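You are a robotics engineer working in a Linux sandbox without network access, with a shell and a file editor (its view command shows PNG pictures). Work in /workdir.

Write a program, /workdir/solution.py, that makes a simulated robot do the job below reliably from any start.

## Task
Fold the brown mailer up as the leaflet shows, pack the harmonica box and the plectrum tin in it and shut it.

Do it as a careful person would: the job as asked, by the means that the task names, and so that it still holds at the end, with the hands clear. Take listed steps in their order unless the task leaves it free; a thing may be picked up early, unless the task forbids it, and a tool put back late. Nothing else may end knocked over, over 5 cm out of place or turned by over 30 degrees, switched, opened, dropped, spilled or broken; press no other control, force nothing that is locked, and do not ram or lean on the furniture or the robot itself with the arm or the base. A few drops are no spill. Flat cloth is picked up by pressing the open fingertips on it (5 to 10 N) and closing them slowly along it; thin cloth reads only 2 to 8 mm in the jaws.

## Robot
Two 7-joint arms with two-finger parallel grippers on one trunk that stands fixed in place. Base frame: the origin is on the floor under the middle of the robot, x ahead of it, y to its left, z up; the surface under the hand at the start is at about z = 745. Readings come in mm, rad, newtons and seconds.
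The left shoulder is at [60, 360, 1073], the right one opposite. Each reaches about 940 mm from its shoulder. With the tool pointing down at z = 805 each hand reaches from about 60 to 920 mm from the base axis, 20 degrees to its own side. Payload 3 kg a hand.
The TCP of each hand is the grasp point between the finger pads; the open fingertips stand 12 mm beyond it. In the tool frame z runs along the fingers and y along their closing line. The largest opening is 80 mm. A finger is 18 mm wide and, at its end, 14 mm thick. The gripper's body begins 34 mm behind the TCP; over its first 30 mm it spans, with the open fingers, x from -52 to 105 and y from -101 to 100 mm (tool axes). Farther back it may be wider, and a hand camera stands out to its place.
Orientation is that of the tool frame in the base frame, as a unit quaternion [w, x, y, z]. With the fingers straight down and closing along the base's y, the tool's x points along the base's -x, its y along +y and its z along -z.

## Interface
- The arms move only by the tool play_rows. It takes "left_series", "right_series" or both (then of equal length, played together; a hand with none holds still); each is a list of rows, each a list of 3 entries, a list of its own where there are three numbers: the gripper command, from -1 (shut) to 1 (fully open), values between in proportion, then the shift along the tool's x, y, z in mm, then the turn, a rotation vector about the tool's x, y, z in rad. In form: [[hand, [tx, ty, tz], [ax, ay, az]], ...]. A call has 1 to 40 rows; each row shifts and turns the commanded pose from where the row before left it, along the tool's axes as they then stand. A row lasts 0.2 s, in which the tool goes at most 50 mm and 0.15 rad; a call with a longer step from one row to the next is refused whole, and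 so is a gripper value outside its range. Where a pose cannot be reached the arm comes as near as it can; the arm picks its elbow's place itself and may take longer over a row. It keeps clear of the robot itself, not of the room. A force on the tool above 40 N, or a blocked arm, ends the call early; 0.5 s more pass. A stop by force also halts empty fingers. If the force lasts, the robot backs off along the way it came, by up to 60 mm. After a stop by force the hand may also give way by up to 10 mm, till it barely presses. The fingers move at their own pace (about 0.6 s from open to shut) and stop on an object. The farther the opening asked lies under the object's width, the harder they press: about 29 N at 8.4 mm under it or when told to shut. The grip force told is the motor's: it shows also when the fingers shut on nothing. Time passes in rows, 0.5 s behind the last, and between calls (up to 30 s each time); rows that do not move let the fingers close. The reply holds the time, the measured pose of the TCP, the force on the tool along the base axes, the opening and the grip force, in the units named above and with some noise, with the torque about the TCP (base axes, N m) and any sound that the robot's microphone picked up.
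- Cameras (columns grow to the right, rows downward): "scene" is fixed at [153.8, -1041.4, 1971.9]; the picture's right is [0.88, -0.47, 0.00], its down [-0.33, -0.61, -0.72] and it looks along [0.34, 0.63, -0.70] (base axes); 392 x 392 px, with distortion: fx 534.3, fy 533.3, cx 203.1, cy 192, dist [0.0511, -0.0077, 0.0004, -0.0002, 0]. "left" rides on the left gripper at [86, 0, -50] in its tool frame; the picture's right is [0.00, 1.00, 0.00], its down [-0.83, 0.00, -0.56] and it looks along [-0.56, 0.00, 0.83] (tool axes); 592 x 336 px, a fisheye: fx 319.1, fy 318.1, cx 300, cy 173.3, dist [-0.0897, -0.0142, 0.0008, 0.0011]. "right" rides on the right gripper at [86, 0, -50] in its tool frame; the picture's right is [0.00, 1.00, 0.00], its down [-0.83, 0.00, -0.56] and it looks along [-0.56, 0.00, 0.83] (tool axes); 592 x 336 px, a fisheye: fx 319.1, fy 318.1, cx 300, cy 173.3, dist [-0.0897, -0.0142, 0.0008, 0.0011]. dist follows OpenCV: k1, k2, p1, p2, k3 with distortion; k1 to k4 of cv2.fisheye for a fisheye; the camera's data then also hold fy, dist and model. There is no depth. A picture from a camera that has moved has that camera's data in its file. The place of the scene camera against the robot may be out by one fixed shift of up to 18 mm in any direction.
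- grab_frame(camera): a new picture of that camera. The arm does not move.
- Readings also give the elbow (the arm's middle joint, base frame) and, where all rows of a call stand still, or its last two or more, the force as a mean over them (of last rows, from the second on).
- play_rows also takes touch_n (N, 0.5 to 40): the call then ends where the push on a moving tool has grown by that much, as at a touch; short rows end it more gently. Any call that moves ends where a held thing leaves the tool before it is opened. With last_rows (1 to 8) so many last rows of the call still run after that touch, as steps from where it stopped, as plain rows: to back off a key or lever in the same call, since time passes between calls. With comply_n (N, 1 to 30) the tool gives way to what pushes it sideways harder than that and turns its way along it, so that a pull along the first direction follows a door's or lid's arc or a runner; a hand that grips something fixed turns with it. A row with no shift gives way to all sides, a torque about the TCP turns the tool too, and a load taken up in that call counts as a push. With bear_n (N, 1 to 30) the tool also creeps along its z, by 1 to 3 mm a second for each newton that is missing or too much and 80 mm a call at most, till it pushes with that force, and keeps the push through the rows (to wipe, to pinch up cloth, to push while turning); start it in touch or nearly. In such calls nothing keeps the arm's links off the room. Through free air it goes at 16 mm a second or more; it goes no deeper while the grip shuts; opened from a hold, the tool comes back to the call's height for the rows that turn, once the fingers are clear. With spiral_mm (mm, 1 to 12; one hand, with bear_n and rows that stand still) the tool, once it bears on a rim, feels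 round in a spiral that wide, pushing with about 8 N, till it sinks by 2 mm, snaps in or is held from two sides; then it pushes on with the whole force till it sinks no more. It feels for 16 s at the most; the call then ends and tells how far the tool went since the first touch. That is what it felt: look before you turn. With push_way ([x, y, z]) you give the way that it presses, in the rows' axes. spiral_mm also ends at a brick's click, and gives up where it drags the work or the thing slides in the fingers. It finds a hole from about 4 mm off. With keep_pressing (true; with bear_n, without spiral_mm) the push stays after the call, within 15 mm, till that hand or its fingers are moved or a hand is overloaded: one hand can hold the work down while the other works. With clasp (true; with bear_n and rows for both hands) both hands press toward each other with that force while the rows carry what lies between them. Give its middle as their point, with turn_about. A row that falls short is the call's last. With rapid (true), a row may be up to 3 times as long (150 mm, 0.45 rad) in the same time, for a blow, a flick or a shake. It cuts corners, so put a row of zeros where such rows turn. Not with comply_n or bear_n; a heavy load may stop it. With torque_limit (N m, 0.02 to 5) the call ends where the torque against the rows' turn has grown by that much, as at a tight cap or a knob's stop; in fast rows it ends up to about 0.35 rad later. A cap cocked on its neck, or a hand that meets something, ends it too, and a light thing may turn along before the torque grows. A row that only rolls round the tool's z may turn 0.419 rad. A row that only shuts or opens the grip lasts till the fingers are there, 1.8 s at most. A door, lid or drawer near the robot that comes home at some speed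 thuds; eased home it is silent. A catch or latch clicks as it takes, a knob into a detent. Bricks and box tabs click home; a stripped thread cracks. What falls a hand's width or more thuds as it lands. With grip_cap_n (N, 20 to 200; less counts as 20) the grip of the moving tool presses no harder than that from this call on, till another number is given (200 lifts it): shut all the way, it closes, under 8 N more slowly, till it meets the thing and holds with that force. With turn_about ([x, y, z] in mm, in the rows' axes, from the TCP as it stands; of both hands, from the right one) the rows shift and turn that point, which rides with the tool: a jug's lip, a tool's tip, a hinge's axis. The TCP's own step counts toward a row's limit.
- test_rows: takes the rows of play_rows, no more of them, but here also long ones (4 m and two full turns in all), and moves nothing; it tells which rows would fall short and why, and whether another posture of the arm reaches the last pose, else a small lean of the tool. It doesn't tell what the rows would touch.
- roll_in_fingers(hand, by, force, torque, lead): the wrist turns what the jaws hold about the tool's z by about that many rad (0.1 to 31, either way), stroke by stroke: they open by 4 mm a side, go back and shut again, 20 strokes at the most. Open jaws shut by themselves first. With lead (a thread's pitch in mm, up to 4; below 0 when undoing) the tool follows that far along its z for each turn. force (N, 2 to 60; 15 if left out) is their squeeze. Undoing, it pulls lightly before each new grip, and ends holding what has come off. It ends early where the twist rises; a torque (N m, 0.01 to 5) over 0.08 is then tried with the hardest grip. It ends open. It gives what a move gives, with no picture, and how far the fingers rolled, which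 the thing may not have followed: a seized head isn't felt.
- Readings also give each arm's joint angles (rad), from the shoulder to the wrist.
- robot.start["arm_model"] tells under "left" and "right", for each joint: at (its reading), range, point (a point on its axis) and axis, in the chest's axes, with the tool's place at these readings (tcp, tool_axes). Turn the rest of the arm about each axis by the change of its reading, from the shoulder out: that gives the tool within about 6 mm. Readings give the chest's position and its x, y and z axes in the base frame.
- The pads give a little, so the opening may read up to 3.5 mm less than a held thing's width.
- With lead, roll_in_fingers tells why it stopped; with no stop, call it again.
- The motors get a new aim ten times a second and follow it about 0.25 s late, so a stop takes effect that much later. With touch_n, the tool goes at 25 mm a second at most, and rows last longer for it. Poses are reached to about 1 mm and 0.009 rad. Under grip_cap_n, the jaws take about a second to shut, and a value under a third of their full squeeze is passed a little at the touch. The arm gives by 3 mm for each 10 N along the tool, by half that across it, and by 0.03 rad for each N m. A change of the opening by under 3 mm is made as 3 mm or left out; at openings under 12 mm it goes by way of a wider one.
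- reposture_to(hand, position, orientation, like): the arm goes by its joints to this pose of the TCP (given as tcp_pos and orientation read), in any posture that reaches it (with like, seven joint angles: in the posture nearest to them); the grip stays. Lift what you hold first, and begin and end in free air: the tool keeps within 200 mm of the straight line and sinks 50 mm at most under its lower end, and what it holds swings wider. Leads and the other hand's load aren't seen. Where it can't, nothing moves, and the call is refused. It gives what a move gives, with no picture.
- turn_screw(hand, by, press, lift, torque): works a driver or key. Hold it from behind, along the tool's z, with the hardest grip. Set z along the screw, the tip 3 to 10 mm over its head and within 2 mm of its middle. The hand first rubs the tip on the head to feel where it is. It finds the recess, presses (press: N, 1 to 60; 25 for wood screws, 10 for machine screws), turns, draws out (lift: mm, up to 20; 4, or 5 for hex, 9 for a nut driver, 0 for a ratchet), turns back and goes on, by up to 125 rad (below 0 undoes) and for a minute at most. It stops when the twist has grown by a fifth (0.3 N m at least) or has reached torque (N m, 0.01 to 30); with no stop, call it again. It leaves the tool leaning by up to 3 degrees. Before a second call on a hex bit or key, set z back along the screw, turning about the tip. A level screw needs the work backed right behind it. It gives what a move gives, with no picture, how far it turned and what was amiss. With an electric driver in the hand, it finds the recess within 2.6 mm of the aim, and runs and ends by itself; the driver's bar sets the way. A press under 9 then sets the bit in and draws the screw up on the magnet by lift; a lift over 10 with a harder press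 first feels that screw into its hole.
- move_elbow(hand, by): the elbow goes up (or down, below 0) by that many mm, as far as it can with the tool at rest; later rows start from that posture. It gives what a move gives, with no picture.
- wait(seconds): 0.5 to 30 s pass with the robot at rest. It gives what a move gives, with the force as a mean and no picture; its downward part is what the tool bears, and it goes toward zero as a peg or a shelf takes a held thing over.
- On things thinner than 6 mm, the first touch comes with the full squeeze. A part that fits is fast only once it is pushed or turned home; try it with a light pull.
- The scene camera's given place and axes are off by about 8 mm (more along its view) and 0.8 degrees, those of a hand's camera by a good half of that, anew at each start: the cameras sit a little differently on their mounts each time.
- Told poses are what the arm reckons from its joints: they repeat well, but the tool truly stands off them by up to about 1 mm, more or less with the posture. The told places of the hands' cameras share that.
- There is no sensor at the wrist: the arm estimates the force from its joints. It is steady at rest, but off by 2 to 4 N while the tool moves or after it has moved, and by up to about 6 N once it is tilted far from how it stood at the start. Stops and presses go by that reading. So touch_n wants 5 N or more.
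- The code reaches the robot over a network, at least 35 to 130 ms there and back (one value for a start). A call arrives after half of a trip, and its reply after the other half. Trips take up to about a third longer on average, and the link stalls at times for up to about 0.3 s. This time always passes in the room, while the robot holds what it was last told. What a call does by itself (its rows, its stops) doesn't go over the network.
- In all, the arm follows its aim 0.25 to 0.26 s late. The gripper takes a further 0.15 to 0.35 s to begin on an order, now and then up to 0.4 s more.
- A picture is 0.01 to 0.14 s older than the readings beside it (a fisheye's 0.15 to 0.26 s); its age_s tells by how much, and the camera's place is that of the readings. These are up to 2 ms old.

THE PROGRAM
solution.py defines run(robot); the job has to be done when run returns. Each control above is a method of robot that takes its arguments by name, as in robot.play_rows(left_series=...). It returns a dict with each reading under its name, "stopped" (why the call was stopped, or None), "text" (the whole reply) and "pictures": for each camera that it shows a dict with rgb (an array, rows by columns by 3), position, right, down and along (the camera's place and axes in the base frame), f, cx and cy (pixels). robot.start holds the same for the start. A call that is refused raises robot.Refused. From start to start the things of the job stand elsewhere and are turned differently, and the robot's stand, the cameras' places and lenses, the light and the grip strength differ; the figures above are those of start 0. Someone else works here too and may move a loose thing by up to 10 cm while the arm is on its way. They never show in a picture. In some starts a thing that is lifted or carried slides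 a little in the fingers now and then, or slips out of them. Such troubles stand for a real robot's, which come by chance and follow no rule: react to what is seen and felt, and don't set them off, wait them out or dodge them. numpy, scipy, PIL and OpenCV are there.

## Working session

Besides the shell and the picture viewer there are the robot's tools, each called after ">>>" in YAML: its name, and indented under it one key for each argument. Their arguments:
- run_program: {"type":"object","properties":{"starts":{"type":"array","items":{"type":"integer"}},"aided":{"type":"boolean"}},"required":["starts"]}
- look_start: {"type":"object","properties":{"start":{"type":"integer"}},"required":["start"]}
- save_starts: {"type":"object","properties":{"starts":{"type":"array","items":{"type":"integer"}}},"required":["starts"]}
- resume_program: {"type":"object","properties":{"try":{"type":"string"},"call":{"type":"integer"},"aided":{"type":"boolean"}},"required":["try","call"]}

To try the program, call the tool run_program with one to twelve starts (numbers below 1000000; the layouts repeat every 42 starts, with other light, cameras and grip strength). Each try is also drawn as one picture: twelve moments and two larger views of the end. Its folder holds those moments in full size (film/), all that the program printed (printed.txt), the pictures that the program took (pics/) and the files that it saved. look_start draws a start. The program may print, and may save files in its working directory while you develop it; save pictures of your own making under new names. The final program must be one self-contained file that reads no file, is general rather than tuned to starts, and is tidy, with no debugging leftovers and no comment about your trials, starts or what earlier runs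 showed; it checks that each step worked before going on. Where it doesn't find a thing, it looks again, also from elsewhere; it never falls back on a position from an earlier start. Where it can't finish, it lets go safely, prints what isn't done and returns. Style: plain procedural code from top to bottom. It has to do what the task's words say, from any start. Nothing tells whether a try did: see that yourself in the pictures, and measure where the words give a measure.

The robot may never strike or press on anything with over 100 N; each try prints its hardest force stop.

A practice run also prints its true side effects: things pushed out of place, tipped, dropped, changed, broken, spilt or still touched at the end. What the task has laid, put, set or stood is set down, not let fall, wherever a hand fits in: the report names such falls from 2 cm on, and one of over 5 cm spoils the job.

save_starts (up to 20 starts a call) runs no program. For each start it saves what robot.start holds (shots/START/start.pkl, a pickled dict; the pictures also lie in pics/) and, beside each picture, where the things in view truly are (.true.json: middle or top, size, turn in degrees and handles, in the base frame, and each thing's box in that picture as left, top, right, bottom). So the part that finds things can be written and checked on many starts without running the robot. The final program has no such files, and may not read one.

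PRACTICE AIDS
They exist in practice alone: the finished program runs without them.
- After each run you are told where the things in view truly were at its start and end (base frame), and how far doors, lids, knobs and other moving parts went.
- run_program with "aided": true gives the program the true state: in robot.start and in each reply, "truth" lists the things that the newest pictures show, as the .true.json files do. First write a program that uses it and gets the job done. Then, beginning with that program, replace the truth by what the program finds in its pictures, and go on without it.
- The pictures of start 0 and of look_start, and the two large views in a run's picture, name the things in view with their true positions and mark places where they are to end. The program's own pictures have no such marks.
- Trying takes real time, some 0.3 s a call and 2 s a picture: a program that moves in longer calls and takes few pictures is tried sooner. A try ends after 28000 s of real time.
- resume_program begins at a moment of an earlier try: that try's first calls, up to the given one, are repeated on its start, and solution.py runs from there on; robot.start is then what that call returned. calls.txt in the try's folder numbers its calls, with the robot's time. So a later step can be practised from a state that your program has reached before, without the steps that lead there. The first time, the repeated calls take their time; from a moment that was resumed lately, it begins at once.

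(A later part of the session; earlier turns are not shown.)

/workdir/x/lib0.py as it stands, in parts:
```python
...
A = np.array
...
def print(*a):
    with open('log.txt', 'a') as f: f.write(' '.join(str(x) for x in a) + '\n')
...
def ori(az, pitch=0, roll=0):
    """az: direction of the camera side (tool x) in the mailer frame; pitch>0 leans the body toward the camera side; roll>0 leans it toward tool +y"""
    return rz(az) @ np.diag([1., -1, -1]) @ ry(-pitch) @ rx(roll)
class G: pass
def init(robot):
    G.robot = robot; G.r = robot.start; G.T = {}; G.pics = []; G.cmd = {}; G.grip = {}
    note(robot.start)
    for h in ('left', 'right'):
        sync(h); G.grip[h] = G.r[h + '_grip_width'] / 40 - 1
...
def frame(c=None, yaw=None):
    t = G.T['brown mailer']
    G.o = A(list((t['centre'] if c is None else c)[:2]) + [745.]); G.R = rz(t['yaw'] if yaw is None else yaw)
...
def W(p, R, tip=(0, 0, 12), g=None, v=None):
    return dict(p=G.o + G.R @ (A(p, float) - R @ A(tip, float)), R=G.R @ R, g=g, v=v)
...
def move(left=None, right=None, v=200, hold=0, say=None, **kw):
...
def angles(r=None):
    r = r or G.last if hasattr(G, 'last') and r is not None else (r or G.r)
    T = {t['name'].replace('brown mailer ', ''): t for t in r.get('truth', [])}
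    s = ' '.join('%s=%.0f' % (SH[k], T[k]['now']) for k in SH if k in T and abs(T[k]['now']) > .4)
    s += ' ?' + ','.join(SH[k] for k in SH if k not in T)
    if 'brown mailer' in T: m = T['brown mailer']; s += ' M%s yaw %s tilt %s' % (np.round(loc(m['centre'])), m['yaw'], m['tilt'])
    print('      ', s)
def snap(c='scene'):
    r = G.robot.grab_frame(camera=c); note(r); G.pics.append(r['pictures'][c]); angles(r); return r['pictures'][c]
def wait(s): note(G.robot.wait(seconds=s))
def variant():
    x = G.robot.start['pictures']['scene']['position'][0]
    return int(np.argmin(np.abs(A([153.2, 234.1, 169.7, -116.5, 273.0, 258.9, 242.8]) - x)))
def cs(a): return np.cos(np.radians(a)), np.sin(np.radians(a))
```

```bash
cd /workdir; cat > x/e1.py <<'EOF'
def run(robot):
    init(robot); frame(); V = variant(); print('variant', V)
    if V == 0:
        L = ori(-90)
        move(W([0, 0, 40], L, g=80), W([300, 0, 200], L)); snap('left')
        move(W([0, 0, 7], L), hold=1); move(W([0, 0, -1.5], L), v=10, say='press')
        y = 0
        for k in range(4):
            d = G.T['brown mailer']['centre'][0] - 345
            if d < 4: break
            y -= d; move(W([0, y, -1.5], L), v=35, say='drag'); angles()
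        move(W([0, y, 40], L, g=2)); frame()
        H = ori(90, 22)
        move([W([-60, 20, 80], ori(180)), W([-60, 20, 12], H)], hold=1); move(W([-60, 20, 0], H), v=10, say='hold')
        t = (0, 40, 12)
        def arc(a, r, roll=35, v=None): return W([75, -56.5 - r * cs(a)[0], r * cs(a)[1]], ori(0, 0, roll), t, v=v)
        move(right=[arc(50, 130), arc(-5, 80), arc(-7, 55)], say='under'); snap('left')
        for a in (0, 5, 10, 15, 20, 30, 45):
            move(right=arc(a, 55), v=40, hold=2, say='a%d' % a); angles()
        move(right=[arc(25, 55), arc(0, 55)], v=80, hold=1, say='back'); angles()
        for a in (90, 120):
            move(right=[arc(b, 55) for b in range(30, a + 1, 15)], v=100, hold=2, say='to %d' % a); angles()
            move(right=[arc(b, 55) for b in range(a - 15, 1, -15)], v=100, hold=1, say='back'); angles()
        wait(3); angles(); snap('scene')
        return
    move(W([-100, 100, 150], ori(180), g=2))
    L = ori(90, 22); hp = [0, 25]; az = -90; u = A([0, -1., 0]); h0 = A([0, -56.5, 0]); r0 = 62.5; g = 50
    if V == 2: hp = [30, 25]; h0[0] = 30
    def P(a, r, lean, v=None, z=0):
        c, s = cs(a)
        if V == 2: return W(h0 + u * r * c + [0, 0, z + r * s], ori(0, 0, lean + 2), (0, 20, 12), g=40, v=v)
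        return W(h0 + u * r * c + [0, 0, z + r * s], ori(az, lean + 1), (-8.8, 0, 12), g=g, v=v)
    if V == 2: L = ori(90, 24); hp[1] = 45
    move(W(hp + [100], L, g=2), P(0, r0 + 5, 0, z=80))
    move(W(hp + [12], L), P(0, r0 + 5, 0, z=5), hold=1)
    move(W(hp + [-1], L), P(0, r0 + 5, 0, z=-.3), v=8, say='press L')
    snap('left')
    r = r0 - 3.8
    move(right=P(0, r, 0), v=15, hold=1, say='in')
    for a in (2, 4, 6, 8, 11, 14, 18, 24, 30):
        move(right=P(a, r, 0), v=30, say='up'); angles()
    snap('scene')
EOF
./mk x/lib0.py x/e1.py
```

```text
(no output)
```

>>> run_program:
  starts: [30,72,114]
  aided: true

```text
start 30: the program ran to its end; ended at 50 s after 26 calls; force stops 0; side effects: band mailer is still touched; picture: runs/014_start30/film.png
truly, at the start (base frame, mm): brown mailer middle [469.0, 6.0, 746.0], turned -92.0 degrees; harmonica box middle [598.0, 214.0, 756.0], turned -112.0 degrees; brown mailer inside top [473.0, 6.0, 748.0], turned -92.0 degrees; plectrum tin middle [643.0, -279.0, 754.0], turned -165.0 degrees; reel table middle [465.0, -420.0, 752.0], turned -90.0 degrees; brown mailer right inner wall middle [462.0, -183.0, 746.0], turned to 0.0 degrees (shut 90.0, open 0.0); empty reel middle [590.0, -452.0, 750.0], turned -90.0 degrees; brown mailer right wall top middle [463.0, -149.0, 746.0], turned to -0.0 degrees (shut 90.0, open 0.0); brown mailer left inner wall middle [475.0, 195.0, 746.0], turned to 0.0 degrees (shut 90.0, open 0.0); brown mailer right back ear middle [552.0, -107.0, 746.0], turned to 0.0 degrees (shut 90.0, open 0.0); reel nut middle [390.0, -405.0, 752.0], turned -90.0 degrees; brown mailer left wall top middle [474.0, 161.0, 746.0], turned to 0.0 degrees (shut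 90.0, open 0.0); brown mailer right outer wall middle [465.0, -114.0, 746.0], turned to -0.0 degrees (shut 90.0, open 0.0); brown mailer right lid wing middle [640.0, -100.0, 746.0], turned to 0.0 degrees (shut 90.0, open 0.0); guide roller middle [475.0, -500.0, 754.0], turned -90.0 degrees; brown mailer left back ear middle [559.0, 113.0, 746.0], turned to 0.0 degrees (shut 90.0, open 0.0)
truly, at the end (base frame, mm): brown mailer middle [353.0, 4.0, 746.0], turned -88.0 degrees; brown mailer inside top [357.0, 4.0, 748.0], turned -88.0 degrees; plectrum tin middle [643.0, -279.0, 754.0], turned -165.0 degrees; brown mailer right front ear middle [284.0, -109.0, 771.0], turned to 0.0 degrees (shut 90.0, open 0.0); brown mailer left outer wall middle [348.0, 124.0, 747.0], turned to 0.0 degrees (shut 90.0, open 0.0); brown mailer front wall middle [279.0, 1.0, 772.0], turned to 55.7 degrees (shut 90.0, open 0.0); brown mailer left back ear middle [435.0, 117.0, 747.0], turned to 0.0 degrees (shut 90.0, open 0.0); brown mailer back wall middle [441.0, 7.0, 746.0], turned to 0.0 degrees (shut 90.0, open 0.0); brown mailer left wall top middle [347.0, 158.0, 747.0], turned to -0.0 degrees (shut 90.0, open 0.0); brown mailer left front ear middle [275.0, 111.0, 771.0], turned to 0.0 degrees (shut 90.0, open 0.0); brown mailer right outer wall middle [358.0, -116.0, 746.0], turned to -0.0 degrees (shut 90.0, open 0.0); brown mailer left inner wall middle [345.0, 193.0, 747.0], turned to 0.0 degrees (shut 90.0, open 0.0); brown mailer right wall top middle [359.0, -151.0, 747.0], turned to 0.0 degrees (shut 90.0, open 0.0); brown mailer left lid wing middle [524.0, 111.0, 747.0], turned to 0.0 degrees (shut 90.0, open 0.0); brown mailer right inner wall middle [360.0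, -185.0, 747.0], turned to 0.0 degrees (shut 90.0, open 0.0); brown mailer lid middle [527.0, 11.0, 746.0], turned to -0.0 degrees (shut 90.0, open 0.0)
truly, parts that move: brown mailer right inner wall turns from 90 (shut) to 0 (open) degrees: 0 at the start, 0 to 0 on the way, 0 at the end; brown mailer right wall top turns from 90 (shut) to 0 (open) degrees: -0 at the start, -0 to -0 on the way, 0 at the end; brown mailer left inner wall turns from 90 (shut) to 0 (open) degrees: 0 at the start, 0 to 0 on the way, 0 at the end; brown mailer right back ear turns from 90 (shut) to 0 (open) degrees: 0 at the start, 0 to 0 on the way, 0 at the end; brown mailer left wall top turns from 90 (shut) to 0 (open) degrees: 0 at the start, 0 to 0 on the way, -0 at the end; brown mailer right outer wall turns from 90 (shut) to 0 (open) degrees: -0 at the start, -0 to -0 on the way, -0 at the end; brown mailer right lid wing turns from 90 (shut) to 0 (open) degrees: 0 at the start, 0 to 0 on the way, 0 at the end; brown mailer left back ear turns from 90 (shut) to 0 (open) degrees: 0 at the start, 0 to 0 on the way, 0 at the end

start 72: the program ran to its end; ended at 18 s after 16 calls; force stops 0; side effects: band mailer is still touched; picture: runs/014_start72/film.png
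truly, at the start (base frame, mm): brown mailer middle [469.0, 6.0, 746.0], turned -92.0 degrees; harmonica box middle [598.0, 214.0, 756.0], turned -112.0 degrees; brown mailer inside top [473.0, 6.0, 748.0], turned -92.0 degrees; plectrum tin middle [643.0, -279.0, 754.0], turned -165.0 degrees; brown mailer left lid wing middle [647.0, 100.0, 746.0], turned to 0.0 degrees (shut 90.0, open 0.0); brown mailer right inner wall middle [462.0, -183.0, 746.0], turned to 0.0 degrees (shut 90.0, open 0.0); brown mailer left back ear middle [559.0, 113.0, 746.0], turned to 0.0 degrees (shut 90.0, open 0.0); brown mailer right back ear middle [552.0, -107.0, 746.0], turned to 0.0 degrees (shut 90.0, open 0.0); brown mailer right wall top middle [463.0, -149.0, 746.0], turned to -0.0 degrees (shut 90.0, open 0.0); brown mailer right lid wing middle [640.0, -100.0, 746.0], turned to 0.0 degrees (shut 90.0, open 0.0); brown mailer right outer wall middle [465.0, -114.0, 746.0], turned to -0.0 degrees (shut 90.0, open 0.0); brown mailer left inner wall middle [475.0, 195.0, 746.0], turned to 0.0 degrees (shut 90.0, open 0.0); reel table middle [465.0, -420.0, 752.0], turned -90.0 degrees; leaflet middle [850.0, 29.0, 878.0], turned -91.0 degrees; brown mailer left wall top middle [474.0, 161.0, 746.0], turned to 0.0 degrees (shut 90.0, open 0.0); empty reel middle [590.0, -452.0, 750.0], turned -90.0 degrees
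truly, at the end (base frame, mm): brown mailer middle [471.0, 5.0, 746.0], turned -92.0 degrees; harmonica box middle [598.0, 214.0, 756.0], turned -112.0 degrees; brown mailer inside top [475.0, 5.0, 748.0], turned -92.0 degrees; plectrum tin middle [643.0, -279.0, 754.0], turned -165.0 degrees; brown mailer front wall middle [383.0, 8.0, 747.0], turned to 0.9 degrees (shut 90.0, open 0.0); brown mailer back wall middle [559.0, 3.0, 746.0], turned to 0.0 degrees (shut 90.0, open 0.0); brown mailer left front ear middle [387.0, 118.0, 747.0], turned to 0.0 degrees (shut 90.0, open 0.0); brown mailer right front ear middle [380.0, -102.0, 747.0], turned to 0.0 degrees (shut 90.0, open 0.0); brown mailer left outer wall middle [474.0, 125.0, 747.0], turned to 0.0 degrees (shut 90.0, open 0.0); brown mailer right outer wall middle [467.0, -114.0, 747.0], turned to 0.0 degrees (shut 90.0, open 0.0); brown mailer left back ear middle [561.0, 113.0, 747.0], turned to 0.0 degrees (shut 90.0, open 0.0); brown mailer right back ear middle [554.0, -107.0, 747.0], turned to 0.0 degrees (shut 90.0, open 0.0); brown mailer lid middle [645.0, 0.0, 747.0], turned to 0.0 degrees (shut 90.0, open 0.0); brown mailer left wall top middle [476.0, 160.0, 747.0], turned to -0.0 degrees (shut 90.0, open 0.0); brown mailer right wall top middle [465.0, -149.0, 747.0], turned to -0.0 degrees (shut 90.0, open 0.0); brown mailer left lid wing middle [648.0, 100.0, 747.0], turned to 0.0 degrees (shut 90.0, open 0.0)
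truly, parts that move: brown mailer left lid wing turns from 90 (shut) to 0 (open) degrees: 0 at the start, 0 to 0 on the way, 0 at the end; brown mailer right inner wall turns from 90 (shut) to 0 (open) degrees: 0 at the start, 0 to 0 on the way, 0 at the end; brown mailer left back ear turns from 90 (shut) to 0 (open) degrees: 0 at the start, 0 to 0 on the way, 0 at the end; brown mailer right back ear turns from 90 (shut) to 0 (open) degrees: 0 at the start, 0 to 0 on the way, 0 at the end; brown mailer right wall top turns from 90 (shut) to 0 (open) degrees: -0 at the start, -0 to -0 on the way, -0 at the end; brown mailer right lid wing turns from 90 (shut) to 0 (open) degrees: 0 at the start, 0 to 0 on the way, 0 at the end; brown mailer right outer wall turns from 90 (shut) to 0 (open) degrees: -0 at the start, -0 to -0 on the way, 0 at the end; brown mailer left inner wall turns from 90 (shut) to 0 (open) degrees: 0 at the start, 0 to 0 on the way, 0 at the end

start 114: the program ran to its end; ended at 20 s after 16 calls; force stops 0; side effects: band mailer is still touched; band mailer front is still touched; picture: runs/014_start114/film.png
truly, at the start (base frame, mm): brown mailer middle [469.0, 6.0, 746.0], turned -92.0 degrees; harmonica box middle [598.0, 214.0, 756.0], turned -112.0 degrees; brown mailer inside top [473.0, 6.0, 748.0], turned -92.0 degrees; plectrum tin middle [643.0, -279.0, 754.0], turned -165.0 degrees; brown mailer left back ear middle [559.0, 113.0, 746.0], turned to 0.0 degrees (shut 90.0, open 0.0); brown mailer left inner wall middle [475.0, 195.0, 746.0], turned to 0.0 degrees (shut 90.0, open 0.0); brown mailer left lid wing middle [647.0, 100.0, 746.0], turned to 0.0 degrees (shut 90.0, open 0.0); brown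 mailer left wall top middle [474.0, 161.0, 746.0], turned to 0.0 degrees (shut 90.0, open 0.0); brown mailer left outer wall middle [473.0, 126.0, 746.0], turned to -0.0 degrees (shut 90.0, open 0.0); brown mailer back wall middle [557.0, 3.0, 746.0], turned to -0.0 degrees (shut 90.0, open 0.0); brown mailer lid middle [643.0, 0.0, 746.0], turned to -0.0 degrees (shut 90.0, open 0.0); brown mailer left front ear middle [386.0, 119.0, 746.0], turned to -0.0 degrees (shut 90.0, open 0.0); empty reel middle [590.0, -452.0, 750.0], turned -90.0 degrees; reel table middle [465.0, -420.0, 752.0], turned -90.0 degrees; leaflet middle [850.0, 29.0, 878.0], turned -91.0 degrees; brown mailer right inner wall middle [462.0, -183.0, 746.0], turned to 0.0 degrees (shut 90.0, open 0.0)
truly, at the end (base frame, mm): brown mailer middle [473.0, 5.0, 753.0], turned -92.0 degrees; harmonica box middle [598.0, 214.0, 756.0], turned -112.0 degrees; brown mailer inside top [477.0, 5.0, 754.0], turned -92.0 degrees; plectrum tin middle [643.0, -279.0, 754.0], turned -165.0 degrees; brown mailer front wall middle [387.0, 8.0, 766.0], turned to 6.7 degrees (shut 90.0, open 0.0); brown mailer back wall middle [561.0, 2.0, 746.0], turned to 6.2 degrees (shut 90.0, open 0.0); brown mailer right front ear middle [384.0, -102.0, 765.0], turned to 0.0 degrees (shut 90.0, open 0.0); brown mailer right back ear middle [556.0, -108.0, 747.0], turned to 0.0 degrees (shut 90.0, open 0.0); brown mailer right outer wall middle [470.0, -115.0, 753.0], turned to 1.2 degrees (shut 90.0, open 0.0); brown mailer lid middle [647.0, 0.0, 747.0], turned to 0.0 degrees (shut 90.0, open 0.0); brown mailer right wall top middle [469.0, -150.0, 754.0], turned to -0.0 degrees (shut 90.0, open 0.0); brown mailer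 left front ear middle [391.0, 118.0, 765.0], turned to 0.0 degrees (shut 90.0, open 0.0); brown mailer right lid wing middle [645.0, -101.0, 747.0], turned to 0.0 degrees (shut 90.0, open 0.0); brown mailer left back ear middle [563.0, 112.0, 747.0], turned to 0.0 degrees (shut 90.0, open 0.0); brown mailer left outer wall middle [477.0, 125.0, 753.0], turned to 1.2 degrees (shut 90.0, open 0.0); brown mailer right inner wall middle [468.0, -184.0, 755.0], turned to -0.0 degrees (shut 90.0, open 0.0)
truly, parts that move: brown mailer left back ear turns from 90 (shut) to 0 (open) degrees: 0 at the start, 0 to 0 on the way, 0 at the end; brown mailer left inner wall turns from 90 (shut) to 0 (open) degrees: 0 at the start, 0 to 0 on the way, 0 at the end; brown mailer left lid wing turns from 90 (shut) to 0 (open) degrees: 0 at the start, 0 to 0 on the way, 0 at the end; brown mailer left wall top turns from 90 (shut) to 0 (open) degrees: 0 at the start, 0 to 0 on the way, 0 at the end; brown mailer left outer wall turns from 90 (shut) to 0 (open) degrees: -0 at the start, -0 to 1.2 on the way, 1.2 at the end; brown mailer back wall turns from 90 (shut) to 0 (open) degrees: -0 at the start, -0 to 6.2 on the way, 6.2 at the end; brown mailer lid turns from 90 (shut) to 0 (open) degrees: -0 at the start, -0 to -0 on the way, 0 at the end; brown mailer left front ear turns from 90 (shut) to 0 (open) degrees: -0 at the start, -0 to -0 on the way, 0 at the end
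```

```bash
cd /workdir; sed -i 's/cat $d\/log.txt;/sed -E "s\/ \\?[a-zA-Z,]*\/\/; s\/ tilt 0\/\/" $d\/log.txt | perl -0pe "s\/\\n {7}\/ >> \/g";/' lg; cat lg; for i in 3 2 1; do ./lg $i; done
```

```text
#!/bin/bash
d=$(ls -d /workdir/runs/*|tail -${1:-1}|head -1); echo $d; sed -E "s/ \?[a-zA-Z,]*//; s/ tilt 0//" $d/log.txt | perl -0pe "s/\n {7}/ >> /g"; tail -8 $d/printed.txt
/workdir/runs/014_start114
/workdir/runs/014_start30
/workdir/runs/014_start72./lg: line 2: perl: command not found
./lg: line 2: perl: command not found
./lg: line 2: perl: command not found
```

```bash
cd /workdir; cat lg; cat mk; cat x/lib0.py; ls runs
```

```text
#!/bin/bash
d=$(ls -d /workdir/runs/*|tail -${1:-1}|head -1); echo $d; sed -E "s/ \?[a-zA-Z,]*//; s/ tilt 0//" $d/log.txt | perl -0pe "s/\n {7}/ >> /g"; tail -8 $d/printed.txt
#!/bin/bash
cat "$@" > /workdir/solution.py
import numpy as np, pickle
from scipy.spatial.transform import Rotation as Rot
A = np.array
np.set_printoptions(suppress=True, precision=1)
def print(*a):
    with open('log.txt', 'a') as f: f.write(' '.join(str(x) for x in a) + '\n')
def mat(q): return Rot.from_quat([q[1], q[2], q[3], q[0]]).as_matrix()
def quat(R):
    q = Rot.from_matrix(R).as_quat(); return [float(q[3]), float(q[0]), float(q[1]), float(q[2])]
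def rx(a): return Rot.from_euler('x', a, degrees=True).as_matrix()
def ry(a): return Rot.from_euler('y', a, degrees=True).as_matrix()
def rz(a): return Rot.from_euler('z', a, degrees=True).as_matrix()
def ori(az, pitch=0, roll=0):
    """az: direction of the camera side (tool x) in the mailer frame; pitch>0 leans the body toward the camera side; roll>0 leans it toward tool +y"""
    return rz(az) @ np.diag([1., -1, -1]) @ ry(-pitch) @ rx(roll)
class G: pass
def init(robot):
    G.robot = robot; G.r = robot.start; G.T = {}; G.pics = []; G.cmd = {}; G.grip = {}
    note(robot.start)
    for h in ('left', 'right'):
        sync(h); G.grip[h] = G.r[h + '_grip_width'] / 40 - 1
def sync(h): G.cmd[h] = (A(G.r[h + '_tcp_pos']), mat(G.r[h + '_orientation']))
def note(r):
    if 'left_tcp_pos' in r: G.r = r
    for t in r.get('truth', []): G.T[t['name'].replace('brown mailer ', '')] = t
def frame(c=None, yaw=None):
    t = G.T['brown mailer']
    G.o = A(list((t['centre'] if c is None else c)[:2]) + [745.]); G.R = rz(t['yaw'] if yaw is None else yaw)
def loc(p): return G.R.T @ (A(p) - G.o)
def W(p, R, tip=(0, 0, 12), g=None, v=None):
    return dict(p=G.o + G.R @ (A(p, float) - R @ A(tip, float)), R=G.R @ R, g=g, v=v)
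def gw(w): return w / 40 - 1
def plan(h, ws, v):
    p, R = G.cmd[h]; g = G.grip[h]; segs = []
    for w in ws:
        vv = w['v'] or v
        n = max(1, np.linalg.norm(w['p'] - p) / (vv * .2), Rot.from_matrix(R.T @ w['R']).magnitude() / min(.14, vv * .2 / 150))
        segs.append(int(np.ceil(n - 1e-6))); p, R = w['p'], w['R']
    return segs
def move(left=None, right=None, v=200, hold=0, say=None, **kw):
    ws = {h: ([w] if isinstance(w, dict) else w) for h, w in (('left', left), ('right', right)) if w is not None}
    segs = {h: plan(h, ws[h], v) for h in ws}
    if len(ws) == 2 and len(ws['left']) == len(ws['right']):
        m = [max(a, b) for a, b in zip(segs['left'], segs['right'])]; segs = dict(left=m, right=m)
    rows = {}
    for h in ws:
        p, R = G.cmd[h]; g = G.grip[h]; rows[h] = []
        for w, n in zip(ws[h], segs[h]):
            if w['g'] is not None: g = gw(w['g'])
            rv = Rot.from_matrix(R.T @ w['R']).as_rotvec()
            for i in range(n):
                Ri = R @ Rot.from_rotvec(rv * i / n).as_matrix()
                rows[h].append([float(g), (Ri.T @ (w['p'] - p) / n).tolist(), (rv / n).tolist()])
            p, R = w['p'], w['R']
        G.cmd[h] = (p, R); G.grip[h] = g
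    N = max(len(r) for r in rows.values()) + hold
    for h in rows: rows[h] += [[float(G.grip[h]), [0, 0, 0], [0, 0, 0]]] * (N - len(rows[h]))
    for i in range(0, N, 40):
        r = G.robot.play_rows(**{h + '_series': rows[h][i:i + 40] for h in rows}, **kw); note(r)
        extra = [l for l in r['text'].split('\n') if not l.startswith(('left_', 'right_', 'chest', 'time_s', 'left joints', 'right joints', 'stops so far'))]
        if extra: print('   !!', [e[:110] for e in extra])
        if r['stopped'] or any('out of reach' in k for k in r):
            for h in rows: sync(h)
            break
    if say is not None: status(say, list(ws))
    return r
def status(say='', hands=('left', 'right')):
    s = '%5.1f %s' % (G.r['time_s'], say)
    for h in hands:
        p = A(G.r[h + '_tcp_pos']); R = mat(G.r[h + '_orientation'])
        s += ' | %s tip%s err%s F%s w%.1f' % (h[0], np.round(loc(p + R[:, 2] * 12), 1), np.round(G.R.T @ (p - G.cmd[h][0]), 1), np.round(G.R.T @ A(G.r[h + '_wrist_force']), 1), G.r[h + '_grip_width'])
    print(s)
SH = {'front wall': 'F', 'back wall': 'B', 'left front ear': 'lfe', 'right front ear': 'rfe', 'left back ear': 'lbe', 'right back ear': 'rbe', 'left outer wall': 'lo', 'left wall top': 'lt', 'left inner wall': 'li', 'right outer wall': 'ro', 'right wall top': 'rt', 'right inner wall': 'ri', 'lid': 'L', 'left lid wing': 'lw', 'right lid wing': 'rw', 'tuck flap': 'T'}
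def angles(r=None):
    r = r or G.last if hasattr(G, 'last') and r is not None else (r or G.r)
    T = {t['name'].replace('brown mailer ', ''): t for t in r.get('truth', [])}
    s = ' '.join('%s=%.0f' % (SH[k], T[k]['now']) for k in SH if k in T and abs(T[k]['now']) > .4)
    s += ' ?' + ','.join(SH[k] for k in SH if k not in T)
    if 'brown mailer' in T: m = T['brown mailer']; s += ' M%s yaw %s tilt %s' % (np.round(loc(m['centre'])), m['yaw'], m['tilt'])
    print('      ', s)
def snap(c='scene'):
    r = G.robot.grab_frame(camera=c); note(r); G.pics.append(r['pictures'][c]); angles(r); return r['pictures'][c]
def wait(s): note(G.robot.wait(seconds=s))
def variant():
    x = G.robot.start['pictures']['scene']['position'][0]
    return int(np.argmin(np.abs(A([153.2, 234.1, 169.7, -116.5, 273.0, 258.9, 242.8]) - x)))
def cs(a): return np.cos(np.radians(a)), np.sin(np.radians(a))
002_start1
005_start0
006_start0
007_start30
008_start30
009_start30
011_start114
011_start156
011_start30
011_start72
012_start114
012_start156
012_start30
012_start72
013_start114
013_start30
013_start72
014_start114
014_start30
014_start72
```

```bash
cd /workdir; cat runs/014_start30/log.txt | cut -c1-260; cat x/e1.py
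```

```text
variant 0
        ?li,lw,rw,T M[0. 0. 1.] yaw -92.0 tilt 0
  5.3 press | l tip[ 0.2 -0.1  3.6] err[ 0.2 -0.2  5.1] F[-4.3 -2.3 13. ] w80.0
  9.6 drag | l tip[   1.3 -121.2    3.5] err[1.3 2.8 5. ] F[0.3 6.5 9.9] w80.0
        ?L,lw,rw,T M[  3. -88.   1.] yaw -91.0 tilt 0
 11.4 drag | l tip[   0.7 -157.1    3.5] err[0.7 2.8 5. ] F[-1.5  5.8 10. ] w80.0
        ?L,lw,rw,T M[   3. -116.    1.] yaw -91.0 tilt 0
 12.4 drag | l tip[   1.4 -165.4    3.6] err[1.4 2.5 5.1] F[-0.2  5.  10. ] w80.0
        ?L,lw,rw,T M[   3. -122.    1.] yaw -91.0 tilt 0
 21.5 hold | l tip[-59.7  19.8   6.4] err[ 0.3 -0.2  6.4] F[-3.8 -4.7 22.8] w2.7
 26.5 under | r tip[ 75.4 -79.3  15.9] err[ 0.4 -1.  -0.4] F[-1.1 -1.6 -1.3] w80.0
       F=1 ?rbe,L,rw,T M[1. 2. 1.] yaw -91.0 tilt 0
 27.8 a0 | r tip[ 74.6 -79.1  22.1] err[-0.4 -0.4 -0.9] F[-0.5 -1.6 -2.4] w80.0
       F=7 ?rbe,L,rw,T M[1. 2. 1.] yaw -91.0 tilt 0
 29.0 a5 | r tip[ 74.7 -78.7  26.8] err[-0.3 -0.2 -1. ] F[ 0.4 -1.  -4.8] w80.0
       F=10 ?rbe,L,rw,T M[1. 2. 1.] yaw -91.0 tilt 0
 30.3 a10 | r tip[ 75.2 -77.7  31.3] err[ 0.2  0.2 -1.2] F[-0.2 -1.1 -3.8] w80.0
       F=14 ?rbe,L,rw,T M[1. 3. 2.] yaw -90.0 tilt 0
 31.5 a15 | r tip[ 75.3 -76.9  36. ] err[ 0.3 -0.1 -1.2] F[-1.1 -1.9 -4.6] w80.0
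       F=16 ?rbe,L,rw,T M[2. 3. 2.] yaw -90.0 tilt 0
 32.7 a20 | r tip[ 75.6 -75.2  40. ] err[ 0.5  0.2 -1.8] F[-0.7 -0.7 -5.4] w80.0
       F=20 ?rbe,L,rw,T M[2. 4. 2.] yaw -90.0 tilt 0
 34.1 a30 | r tip[ 75.  -71.7  50. ] err[-0.  -0.4 -0.5] F[-0.3 -2.4 -4.7] w80.0
       F=29 ?rbe,L,rw,T M[2. 4. 2.] yaw -90.0 tilt 0
 35.5 a45 | r tip[ 75.  -63.2  61.3] err[-0.1 -0.6 -0.6] F[ 0.2 -0.9 -3.3] w80.0
       F=42 ?rbe,L,rw,T M[2. 4. 2.] yaw -89.0 tilt 0
 37.1 back | r tip[ 74.9 -78.8  22.2] err[-0.1 -0.1 -0.8] F[-1.9  1.7 -0.3] w80.0
       F=18 ?rbe,L,rw,T M[2. 4. 1.] yaw -89.0 tilt 0
 39.4 to 90 | r tip[ 75.1 -24.7  77.6] err[ 0.1 -1.  -0.4] F[-2.2 -3.  -1.7] w80.0
       F=80 ?rbe,L,rw,T M[3. 7. 1.] yaw -88.0 tilt 0
 41.2 back | r tip[ 74.3 -76.9  36.9] err[-0.7 -0.1 -0.3] F[-1.8  1.8 -0.5] w80.0
       F=39 ?rbe,L,rw,T M[3. 7. 1.] yaw -88.0 tilt 0
 43.6 to 120 | r tip[75.3  2.8 70.8] err[ 0.3 -1.   0.2] F[ 0.6 -2.9 -1. ] w80.0
       F=111 ?L,lw,rw,T M[3. 7. 1.] yaw -88.0 tilt 0
 45.8 back | r tip[ 74.8 -76.8  36.8] err[-0.2  0.  -0.4] F[-1.6  0.2 -0.6] w80.0
       F=56 ?rbe,L,rw,T M[3. 7. 1.] yaw -88.0 tilt 0
       F=56 ?rbe,L,rw,T M[3. 7. 1.] yaw -88.0 tilt 0
       F=56 ?rbe,L,rw,T M[3. 7. 1.] yaw -88.0 tilt 0
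def run(robot):
    init(robot); frame(); V = variant(); print('variant', V)
    if V == 0:
        L = ori(-90)
        move(W([0, 0, 40], L, g=80), W([300, 0, 200], L)); snap('left')
        move(W([0, 0, 7], L), hold=1); move(W([0, 0, -1.5], L), v=10, say='press')
        y = 0
        for k in range(4):
            d = G.T['brown mailer']['centre'][0] - 345
            if d < 4: break
            y -= d; move(W([0, y, -1.5], L), v=35, say='drag'); angles()
        move(W([0, y, 40], L, g=2)); frame()
        H = ori(90, 22)
        move([W([-60, 20, 80], ori(180)), W([-60, 20, 12], H)], hold=1); move(W([-60, 20, 0], H), v=10, say='hold')
        t = (0, 40, 12)
        def arc(a, r, roll=35, v=None): return W([75, -56.5 - r * cs(a)[0], r * cs(a)[1]], ori(0, 0, roll), t, v=v)
        move(right=[arc(50, 130), arc(-5, 80), arc(-7, 55)], say='under'); snap('left')
        for a in (0, 5, 10, 15, 20, 30, 45):
            move(right=arc(a, 55), v=40, hold=2, say='a%d' % a); angles()
        move(right=[arc(25, 55), arc(0, 55)], v=80, hold=1, say='back'); angles()
        for a in (90, 120):
            move(right=[arc(b, 55) for b in range(30, a + 1, 15)], v=100, hold=2, say='to %d' % a); angles()
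            move(right=[arc(b, 55) for b in range(a - 15, 1, -15)], v=100, hold=1, say='back'); angles()
        wait(3); angles(); snap('scene')
        return
    move(W([-100, 100, 150], ori(180), g=2))
    L = ori(90, 22); hp = [0, 25]; az = -90; u = A([0, -1., 0]); h0 = A([0, -56.5, 0]); r0 = 62.5; g = 50
    if V == 2: hp = [30, 25]; h0[0] = 30
    def P(a, r, lean, v=None, z=0):
        c, s = cs(a)
        if V == 2: return W(h0 + u * r * c + [0, 0, z + r * s], ori(0, 0, lean + 2), (0, 20, 12), g=40, v=v)
        return W(h0 + u * r * c + [0, 0, z + r * s], ori(az, lean + 1), (-8.8, 0, 12), g=g, v=v)
    if V == 2: L = ori(90, 24); hp[1] = 45
    move(W(hp + [100], L, g=2), P(0, r0 + 5, 0, z=80))
    move(W(hp + [12], L), P(0, r0 + 5, 0, z=5), hold=1)
    move(W(hp + [-1], L), P(0, r0 + 5, 0, z=-.3), v=8, say='press L')
    snap('left')
    r = r0 - 3.8
    move(right=P(0, r, 0), v=15, hold=1, say='in')
    for a in (2, 4, 6, 8, 11, 14, 18, 24, 30):
        move(right=P(a, r, 0), v=30, say='up'); angles()
    snap('scene')
```

```bash
cd /workdir; cat > lg <<'E'
#!/usr/bin/env python3
import sys,glob,re
a=sys.argv[1:]
ds=sorted(glob.glob('/workdir/runs/*'))
if a and not a[0].isdigit(): sel=[d for d in ds if a[0] in d]
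else:
    last=ds[-1].split('/')[-1][:3]
    sel=[d for d in ds if d.split('/')[-1].startswith(last)]
    if a: sel=[d for d in sel if d.endswith('start'+a[0])]
for d in sel:
    print('==',d)
    try: t=open(d+'/log.txt').read()
    except Exception as e: print(e); t=''
    t=re.sub(r' \?[a-zA-Z,]*','',t).replace(' tilt 0\n','\n')
    t=re.sub(r'\n {7}',' >> ',t); t=re.sub(r'  +',' ',t).replace('[ ','[')
    print(t)
    try: print(''.join(open(d+'/printed.txt').readlines()[-8:]))
    except Exception: pass
E
./lg 72; ./lg 114
```

```text
== /workdir/runs/014_start72
variant 1
 9.6 press L | l tip[0.3 25. 5.7] err[0.4 -0.1 6.7] F[-4.1 -2.8 18.1] w2.0 | r tip[-0.1 -133.5 0.5] err[-0.1 -0.8 1. ] F[0.8 -0.5 2.9] w49.9 >> M[0. 0. 1.] yaw -92.0
 11.0 in | r tip[-0.2 -127. 0.2] err[-0.2 -3. 0.4] F[1.2 -6.8 5.8] w49.9
 11.8 up | r tip[-0.1 -126.9 0.6] err[-0.1 -2.9 -1.3] F[0.1 -6.2 1.3] w49.9 >> M[-0. 1. 1.] yaw -92.0
 12.5 up | r tip[0. -126.6 3.2] err[0. -2.7 -0.7] F[0.3 -6.4 0.9] w49.9 >> F=2 M[-0. 1. 1.] yaw -92.0
 13.3 up | r tip[-0.2 -126.5 5. ] err[-0.2 -2.8 -1. ] F[1.7 -6.3 1.5] w49.9 >> F=4 M[-0. 1. 1.] yaw -92.0
 14.0 up | r tip[-0.3 -123.8 8.2] err[-0.3 -0.3 0.2] F[1.5 -0.4 0.8] w49.9 >> F=1 M[1. 2. 1.] yaw -92.0
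 14.8 up | r tip[-0.5 -123.1 10.9] err[-0.5 -0.2 -0.1] F[1.4 -1. 0.2] w49.9 >> F=1 M[1. 2. 1.] yaw -92.0
 15.5 up | r tip[0.2 -122.3 13.4] err[0.2 -0. -0.6] F[1.7 -1.5 1.6] w49.9 >> F=1 M[1. 2. 1.] yaw -92.0
 16.3 up | r tip[-0.6 -121.7 18.1] err[-0.5 -0.6 0.1] F[1.2 -1.2 1.3] w49.9 >> F=1 M[1. 2. 1.] yaw -92.0
 17.2 up | r tip[-0. -119.2 23.4] err[-0. -0.2 -0.3] F[1.4 -0.7 1.4] w49.9 >> F=1 M[1. 2. 1.] yaw -92.0
 18.2 up | r tip[-0.1 -116.9 29. ] err[-0.1 -0.8 -0.2] F[0.5 0.4 1.4] w49.9 >> F=1 M[1. 2. 1.] yaw -92.0 >> F=1 M[1. 2. 1.] yaw -92.0


== /workdir/runs/014_start114
variant 2
 10.1 press L | l tip[29.6 44. 6.2] err[-0.4 -1. 7.2] F[-4.6 -4.9 17.6] w1.8 | r tip[30.3 -104.4 2.4] err[0.3 -0.5 2. ] F[-0.4 2.5 5.4] w40.0 >> M[0. 0. 1.] yaw -92.0
 11.7 in | r tip[30. -97.4 2.5] err[0. -2.2 1.8] F[0.1 -7.4 6.6] w40.3
 12.5 up | r tip[30.2 -97.3 2.6] err[0.1 -2.1 -0.1] F[-0.7 -5.9 1.7] w40.7 >> M[-0. 2. 1.] yaw -92.0
 13.3 up | r tip[30.6 -96.6 3.3] err[0.6 -1.5 -1.5] F[-0.2 -4.4 0.3] w40.7 >> F=1 M[1. 2. 2.] yaw -92.0
 14.1 up | r tip[30.4 -96.7 5.2] err[0.4 -1.8 -1.6] F[0.3 -4.2 0.7] w40.7 >> F=1 M[1. 2. 2.] yaw -92.0
 14.9 up | r tip[30.5 -96.7 6.9] err[0.5 -2. -2. ] F[0.2 -3.8 1.5] w40.7 >> F=2 B=1 M[1. 2. 2.] yaw -92.0 tilt 1
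 15.7 up | r tip[30.7 -96.4 11. ] err[0.7 -2.2 -0.9] F[-0.7 -3.8 -1. ] w40.7 >> F=2 B=2 M[1. 2. 3.] yaw -92.0 tilt 2
 16.6 up | r tip[30.6 -95.9 13.6] err[0.6 -2.4 -1.3] F[-1.4 -4.4 -1.5] w40.7 >> F=3 B=3 M[1. 2. 4.] yaw -92.0 tilt 3
 17.4 up | r tip[30.6 -95.1 17. ] err[0.6 -2.7 -1.8] F[0.1 -5.9 -1. ] w41.0 >> F=4 B=4 lo=1 ro=1 M[1. 2. 5.] yaw -92.0 tilt 3
 18.4 up | r tip[30.8 -94.1 22.9] err[0.7 -3.9 -1.7] F[-2.4 -8.6 -2. ] w41.4 >> F=5 B=5 lo=1 ro=1 M[1. 3. 6.] yaw -92.0 tilt 5
 19.4 up | r tip[31. -91.7 28.4] err[0.9 -4.3 -1.6] F[0.1 -8.9 1.2] w41.8 >> F=7 B=6 lo=1 ro=1 M[1. 4. 8.] yaw -92.0 tilt 6 >> F=7 B=6 lo=1 ro=1 M[1. 4. 8.] yaw -92.0 tilt 6
```

View /workdir/start0/pics/000_scene.png

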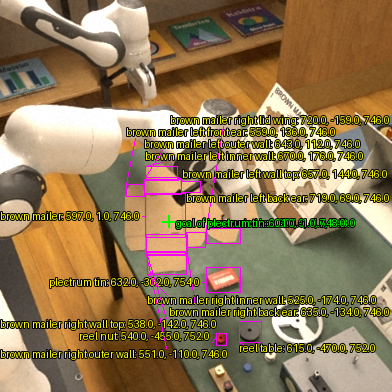

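```bash
cd /workdir
python3 - <<'E'
import json
t=json.load(open('shots/0/pics/000_scene.true.json')) if __import__('os').path.exists('shots/0/pics/000_scene.true.json') else None
import glob
print(glob.glob('shots/0/*'),glob.glob('shots/0/pics/*'))
if t:
    L=t if isinstance(t,list) else t[list(t)[0]]
    for e in L[:22]: print({k:v for k,v in e.items() if k!='box'})
E
cat dev.py; ls runs/014_start30; python3 -c "import mujoco" ; python3 -c "import matplotlib"; which gcc g++ cc
```

```text
['shots/0/start.pkl', 'shots/0/pics'] ['shots/0/pics/000_scene.png', 'shots/0/pics/000_left.json', 'shots/0/pics/000_left.png', 'shots/0/pics/000_scene.json', 'shots/0/pics/000_scene.true.json', 'shots/0/pics/000_right.true.json', 'shots/0/pics/000_right.png', 'shots/0/pics/000_left.true.json', 'shots/0/pics/000_right.json']
import cv2, numpy as np, pickle, json
def project(c, P):
    P=np.asarray(P,float); d=P-np.asarray(c['position'])
    x=d@np.asarray(c['right']); y=d@np.asarray(c['down']); z=d@np.asarray(c['along'])
    k=c['dist']
    if c['model']=='fisheye':
        r=np.hypot(x,y)+1e-9; t=np.arctan2(r,z); t2=t*t
        s=t*(1+t2*(k[0]+t2*(k[1]+t2*(k[2]+t2*k[3]))))/r
        u=x*s; v=y*s; ok=t<1.2
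    else:
        ok=z>1; z=np.maximum(z,1); x=x/z;y=y/z; r2=x*x+y*y; s=1+r2*(k[0]+r2*(k[1]+r2*k[4]))
        u=x*s+2*k[2]*x*y+k[3]*(r2+2*x*x); v=y*s+k[2]*(r2+2*y*y)+2*k[3]*x*y
    return np.stack([np.where(ok,u*c['f']+c['cx'],-1e3),np.where(ok,v*c['fy']+c['cy'],-1e3)],-1)
def ortho(c,o,ex,ey,w,h,interp=cv2.INTER_CUBIC):
    u,v=np.meshgrid(np.arange(w),np.arange(h))
    P=np.asarray(o)+u[...,None]*np.asarray(ex)+v[...,None]*np.asarray(ey)
    m=project(c,P).astype(np.float32)
    return cv2.remap(c['rgb'],m[...,0],m[...,1],interp)
def save(n,im): cv2.imwrite('/workdir/v/'+n+'.png',np.ascontiguousarray(im[...,::-1]) if im.ndim==3 else im)
def grid(ims,n):
    h=max(i.shape[0] for i in ims); w=max(i.shape[1] for i in ims)
    ims=[np.pad(i,((0,h-i.shape[0]),(0,w-i.shape[1]),(0,0))) for i in ims]
    ims=ims+[np.zeros_like(ims[0])]*((-len(ims))%n)
    return np.vstack([np.hstack(ims[r:r+n]) for r in range(0,len(ims),n)])
def loadpic(path):
    c=json.load(open(path[:-4]+'.json')); c['rgb']=cv2.imread(path)[...,::-1].copy(); return c
calls.txt
film
film.png
log.txt
pics
printed.txt
solution.pyTraceback (most recent call last):
  File "<stdin>", line 7, in <module>
TypeError: 'float' object is not subscriptable
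Traceback (most recent call last):
  File "<string>", line 1, in <module>
    import matplotlib
ModuleNotFoundError: No module named 'matplotlib'
which: no gcc in (/usr/local/sbin:/usr/local/bin:/usr/sbin:/usr/bin:/sbin:/bin)
which: no g++ in (/usr/local/sbin:/usr/local/bin:/usr/sbin:/usr/bin:/sbin:/bin)
which: no cc in (/usr/local/sbin:/usr/local/bin:/usr/sbin:/usr/bin:/sbin:/bin)
```

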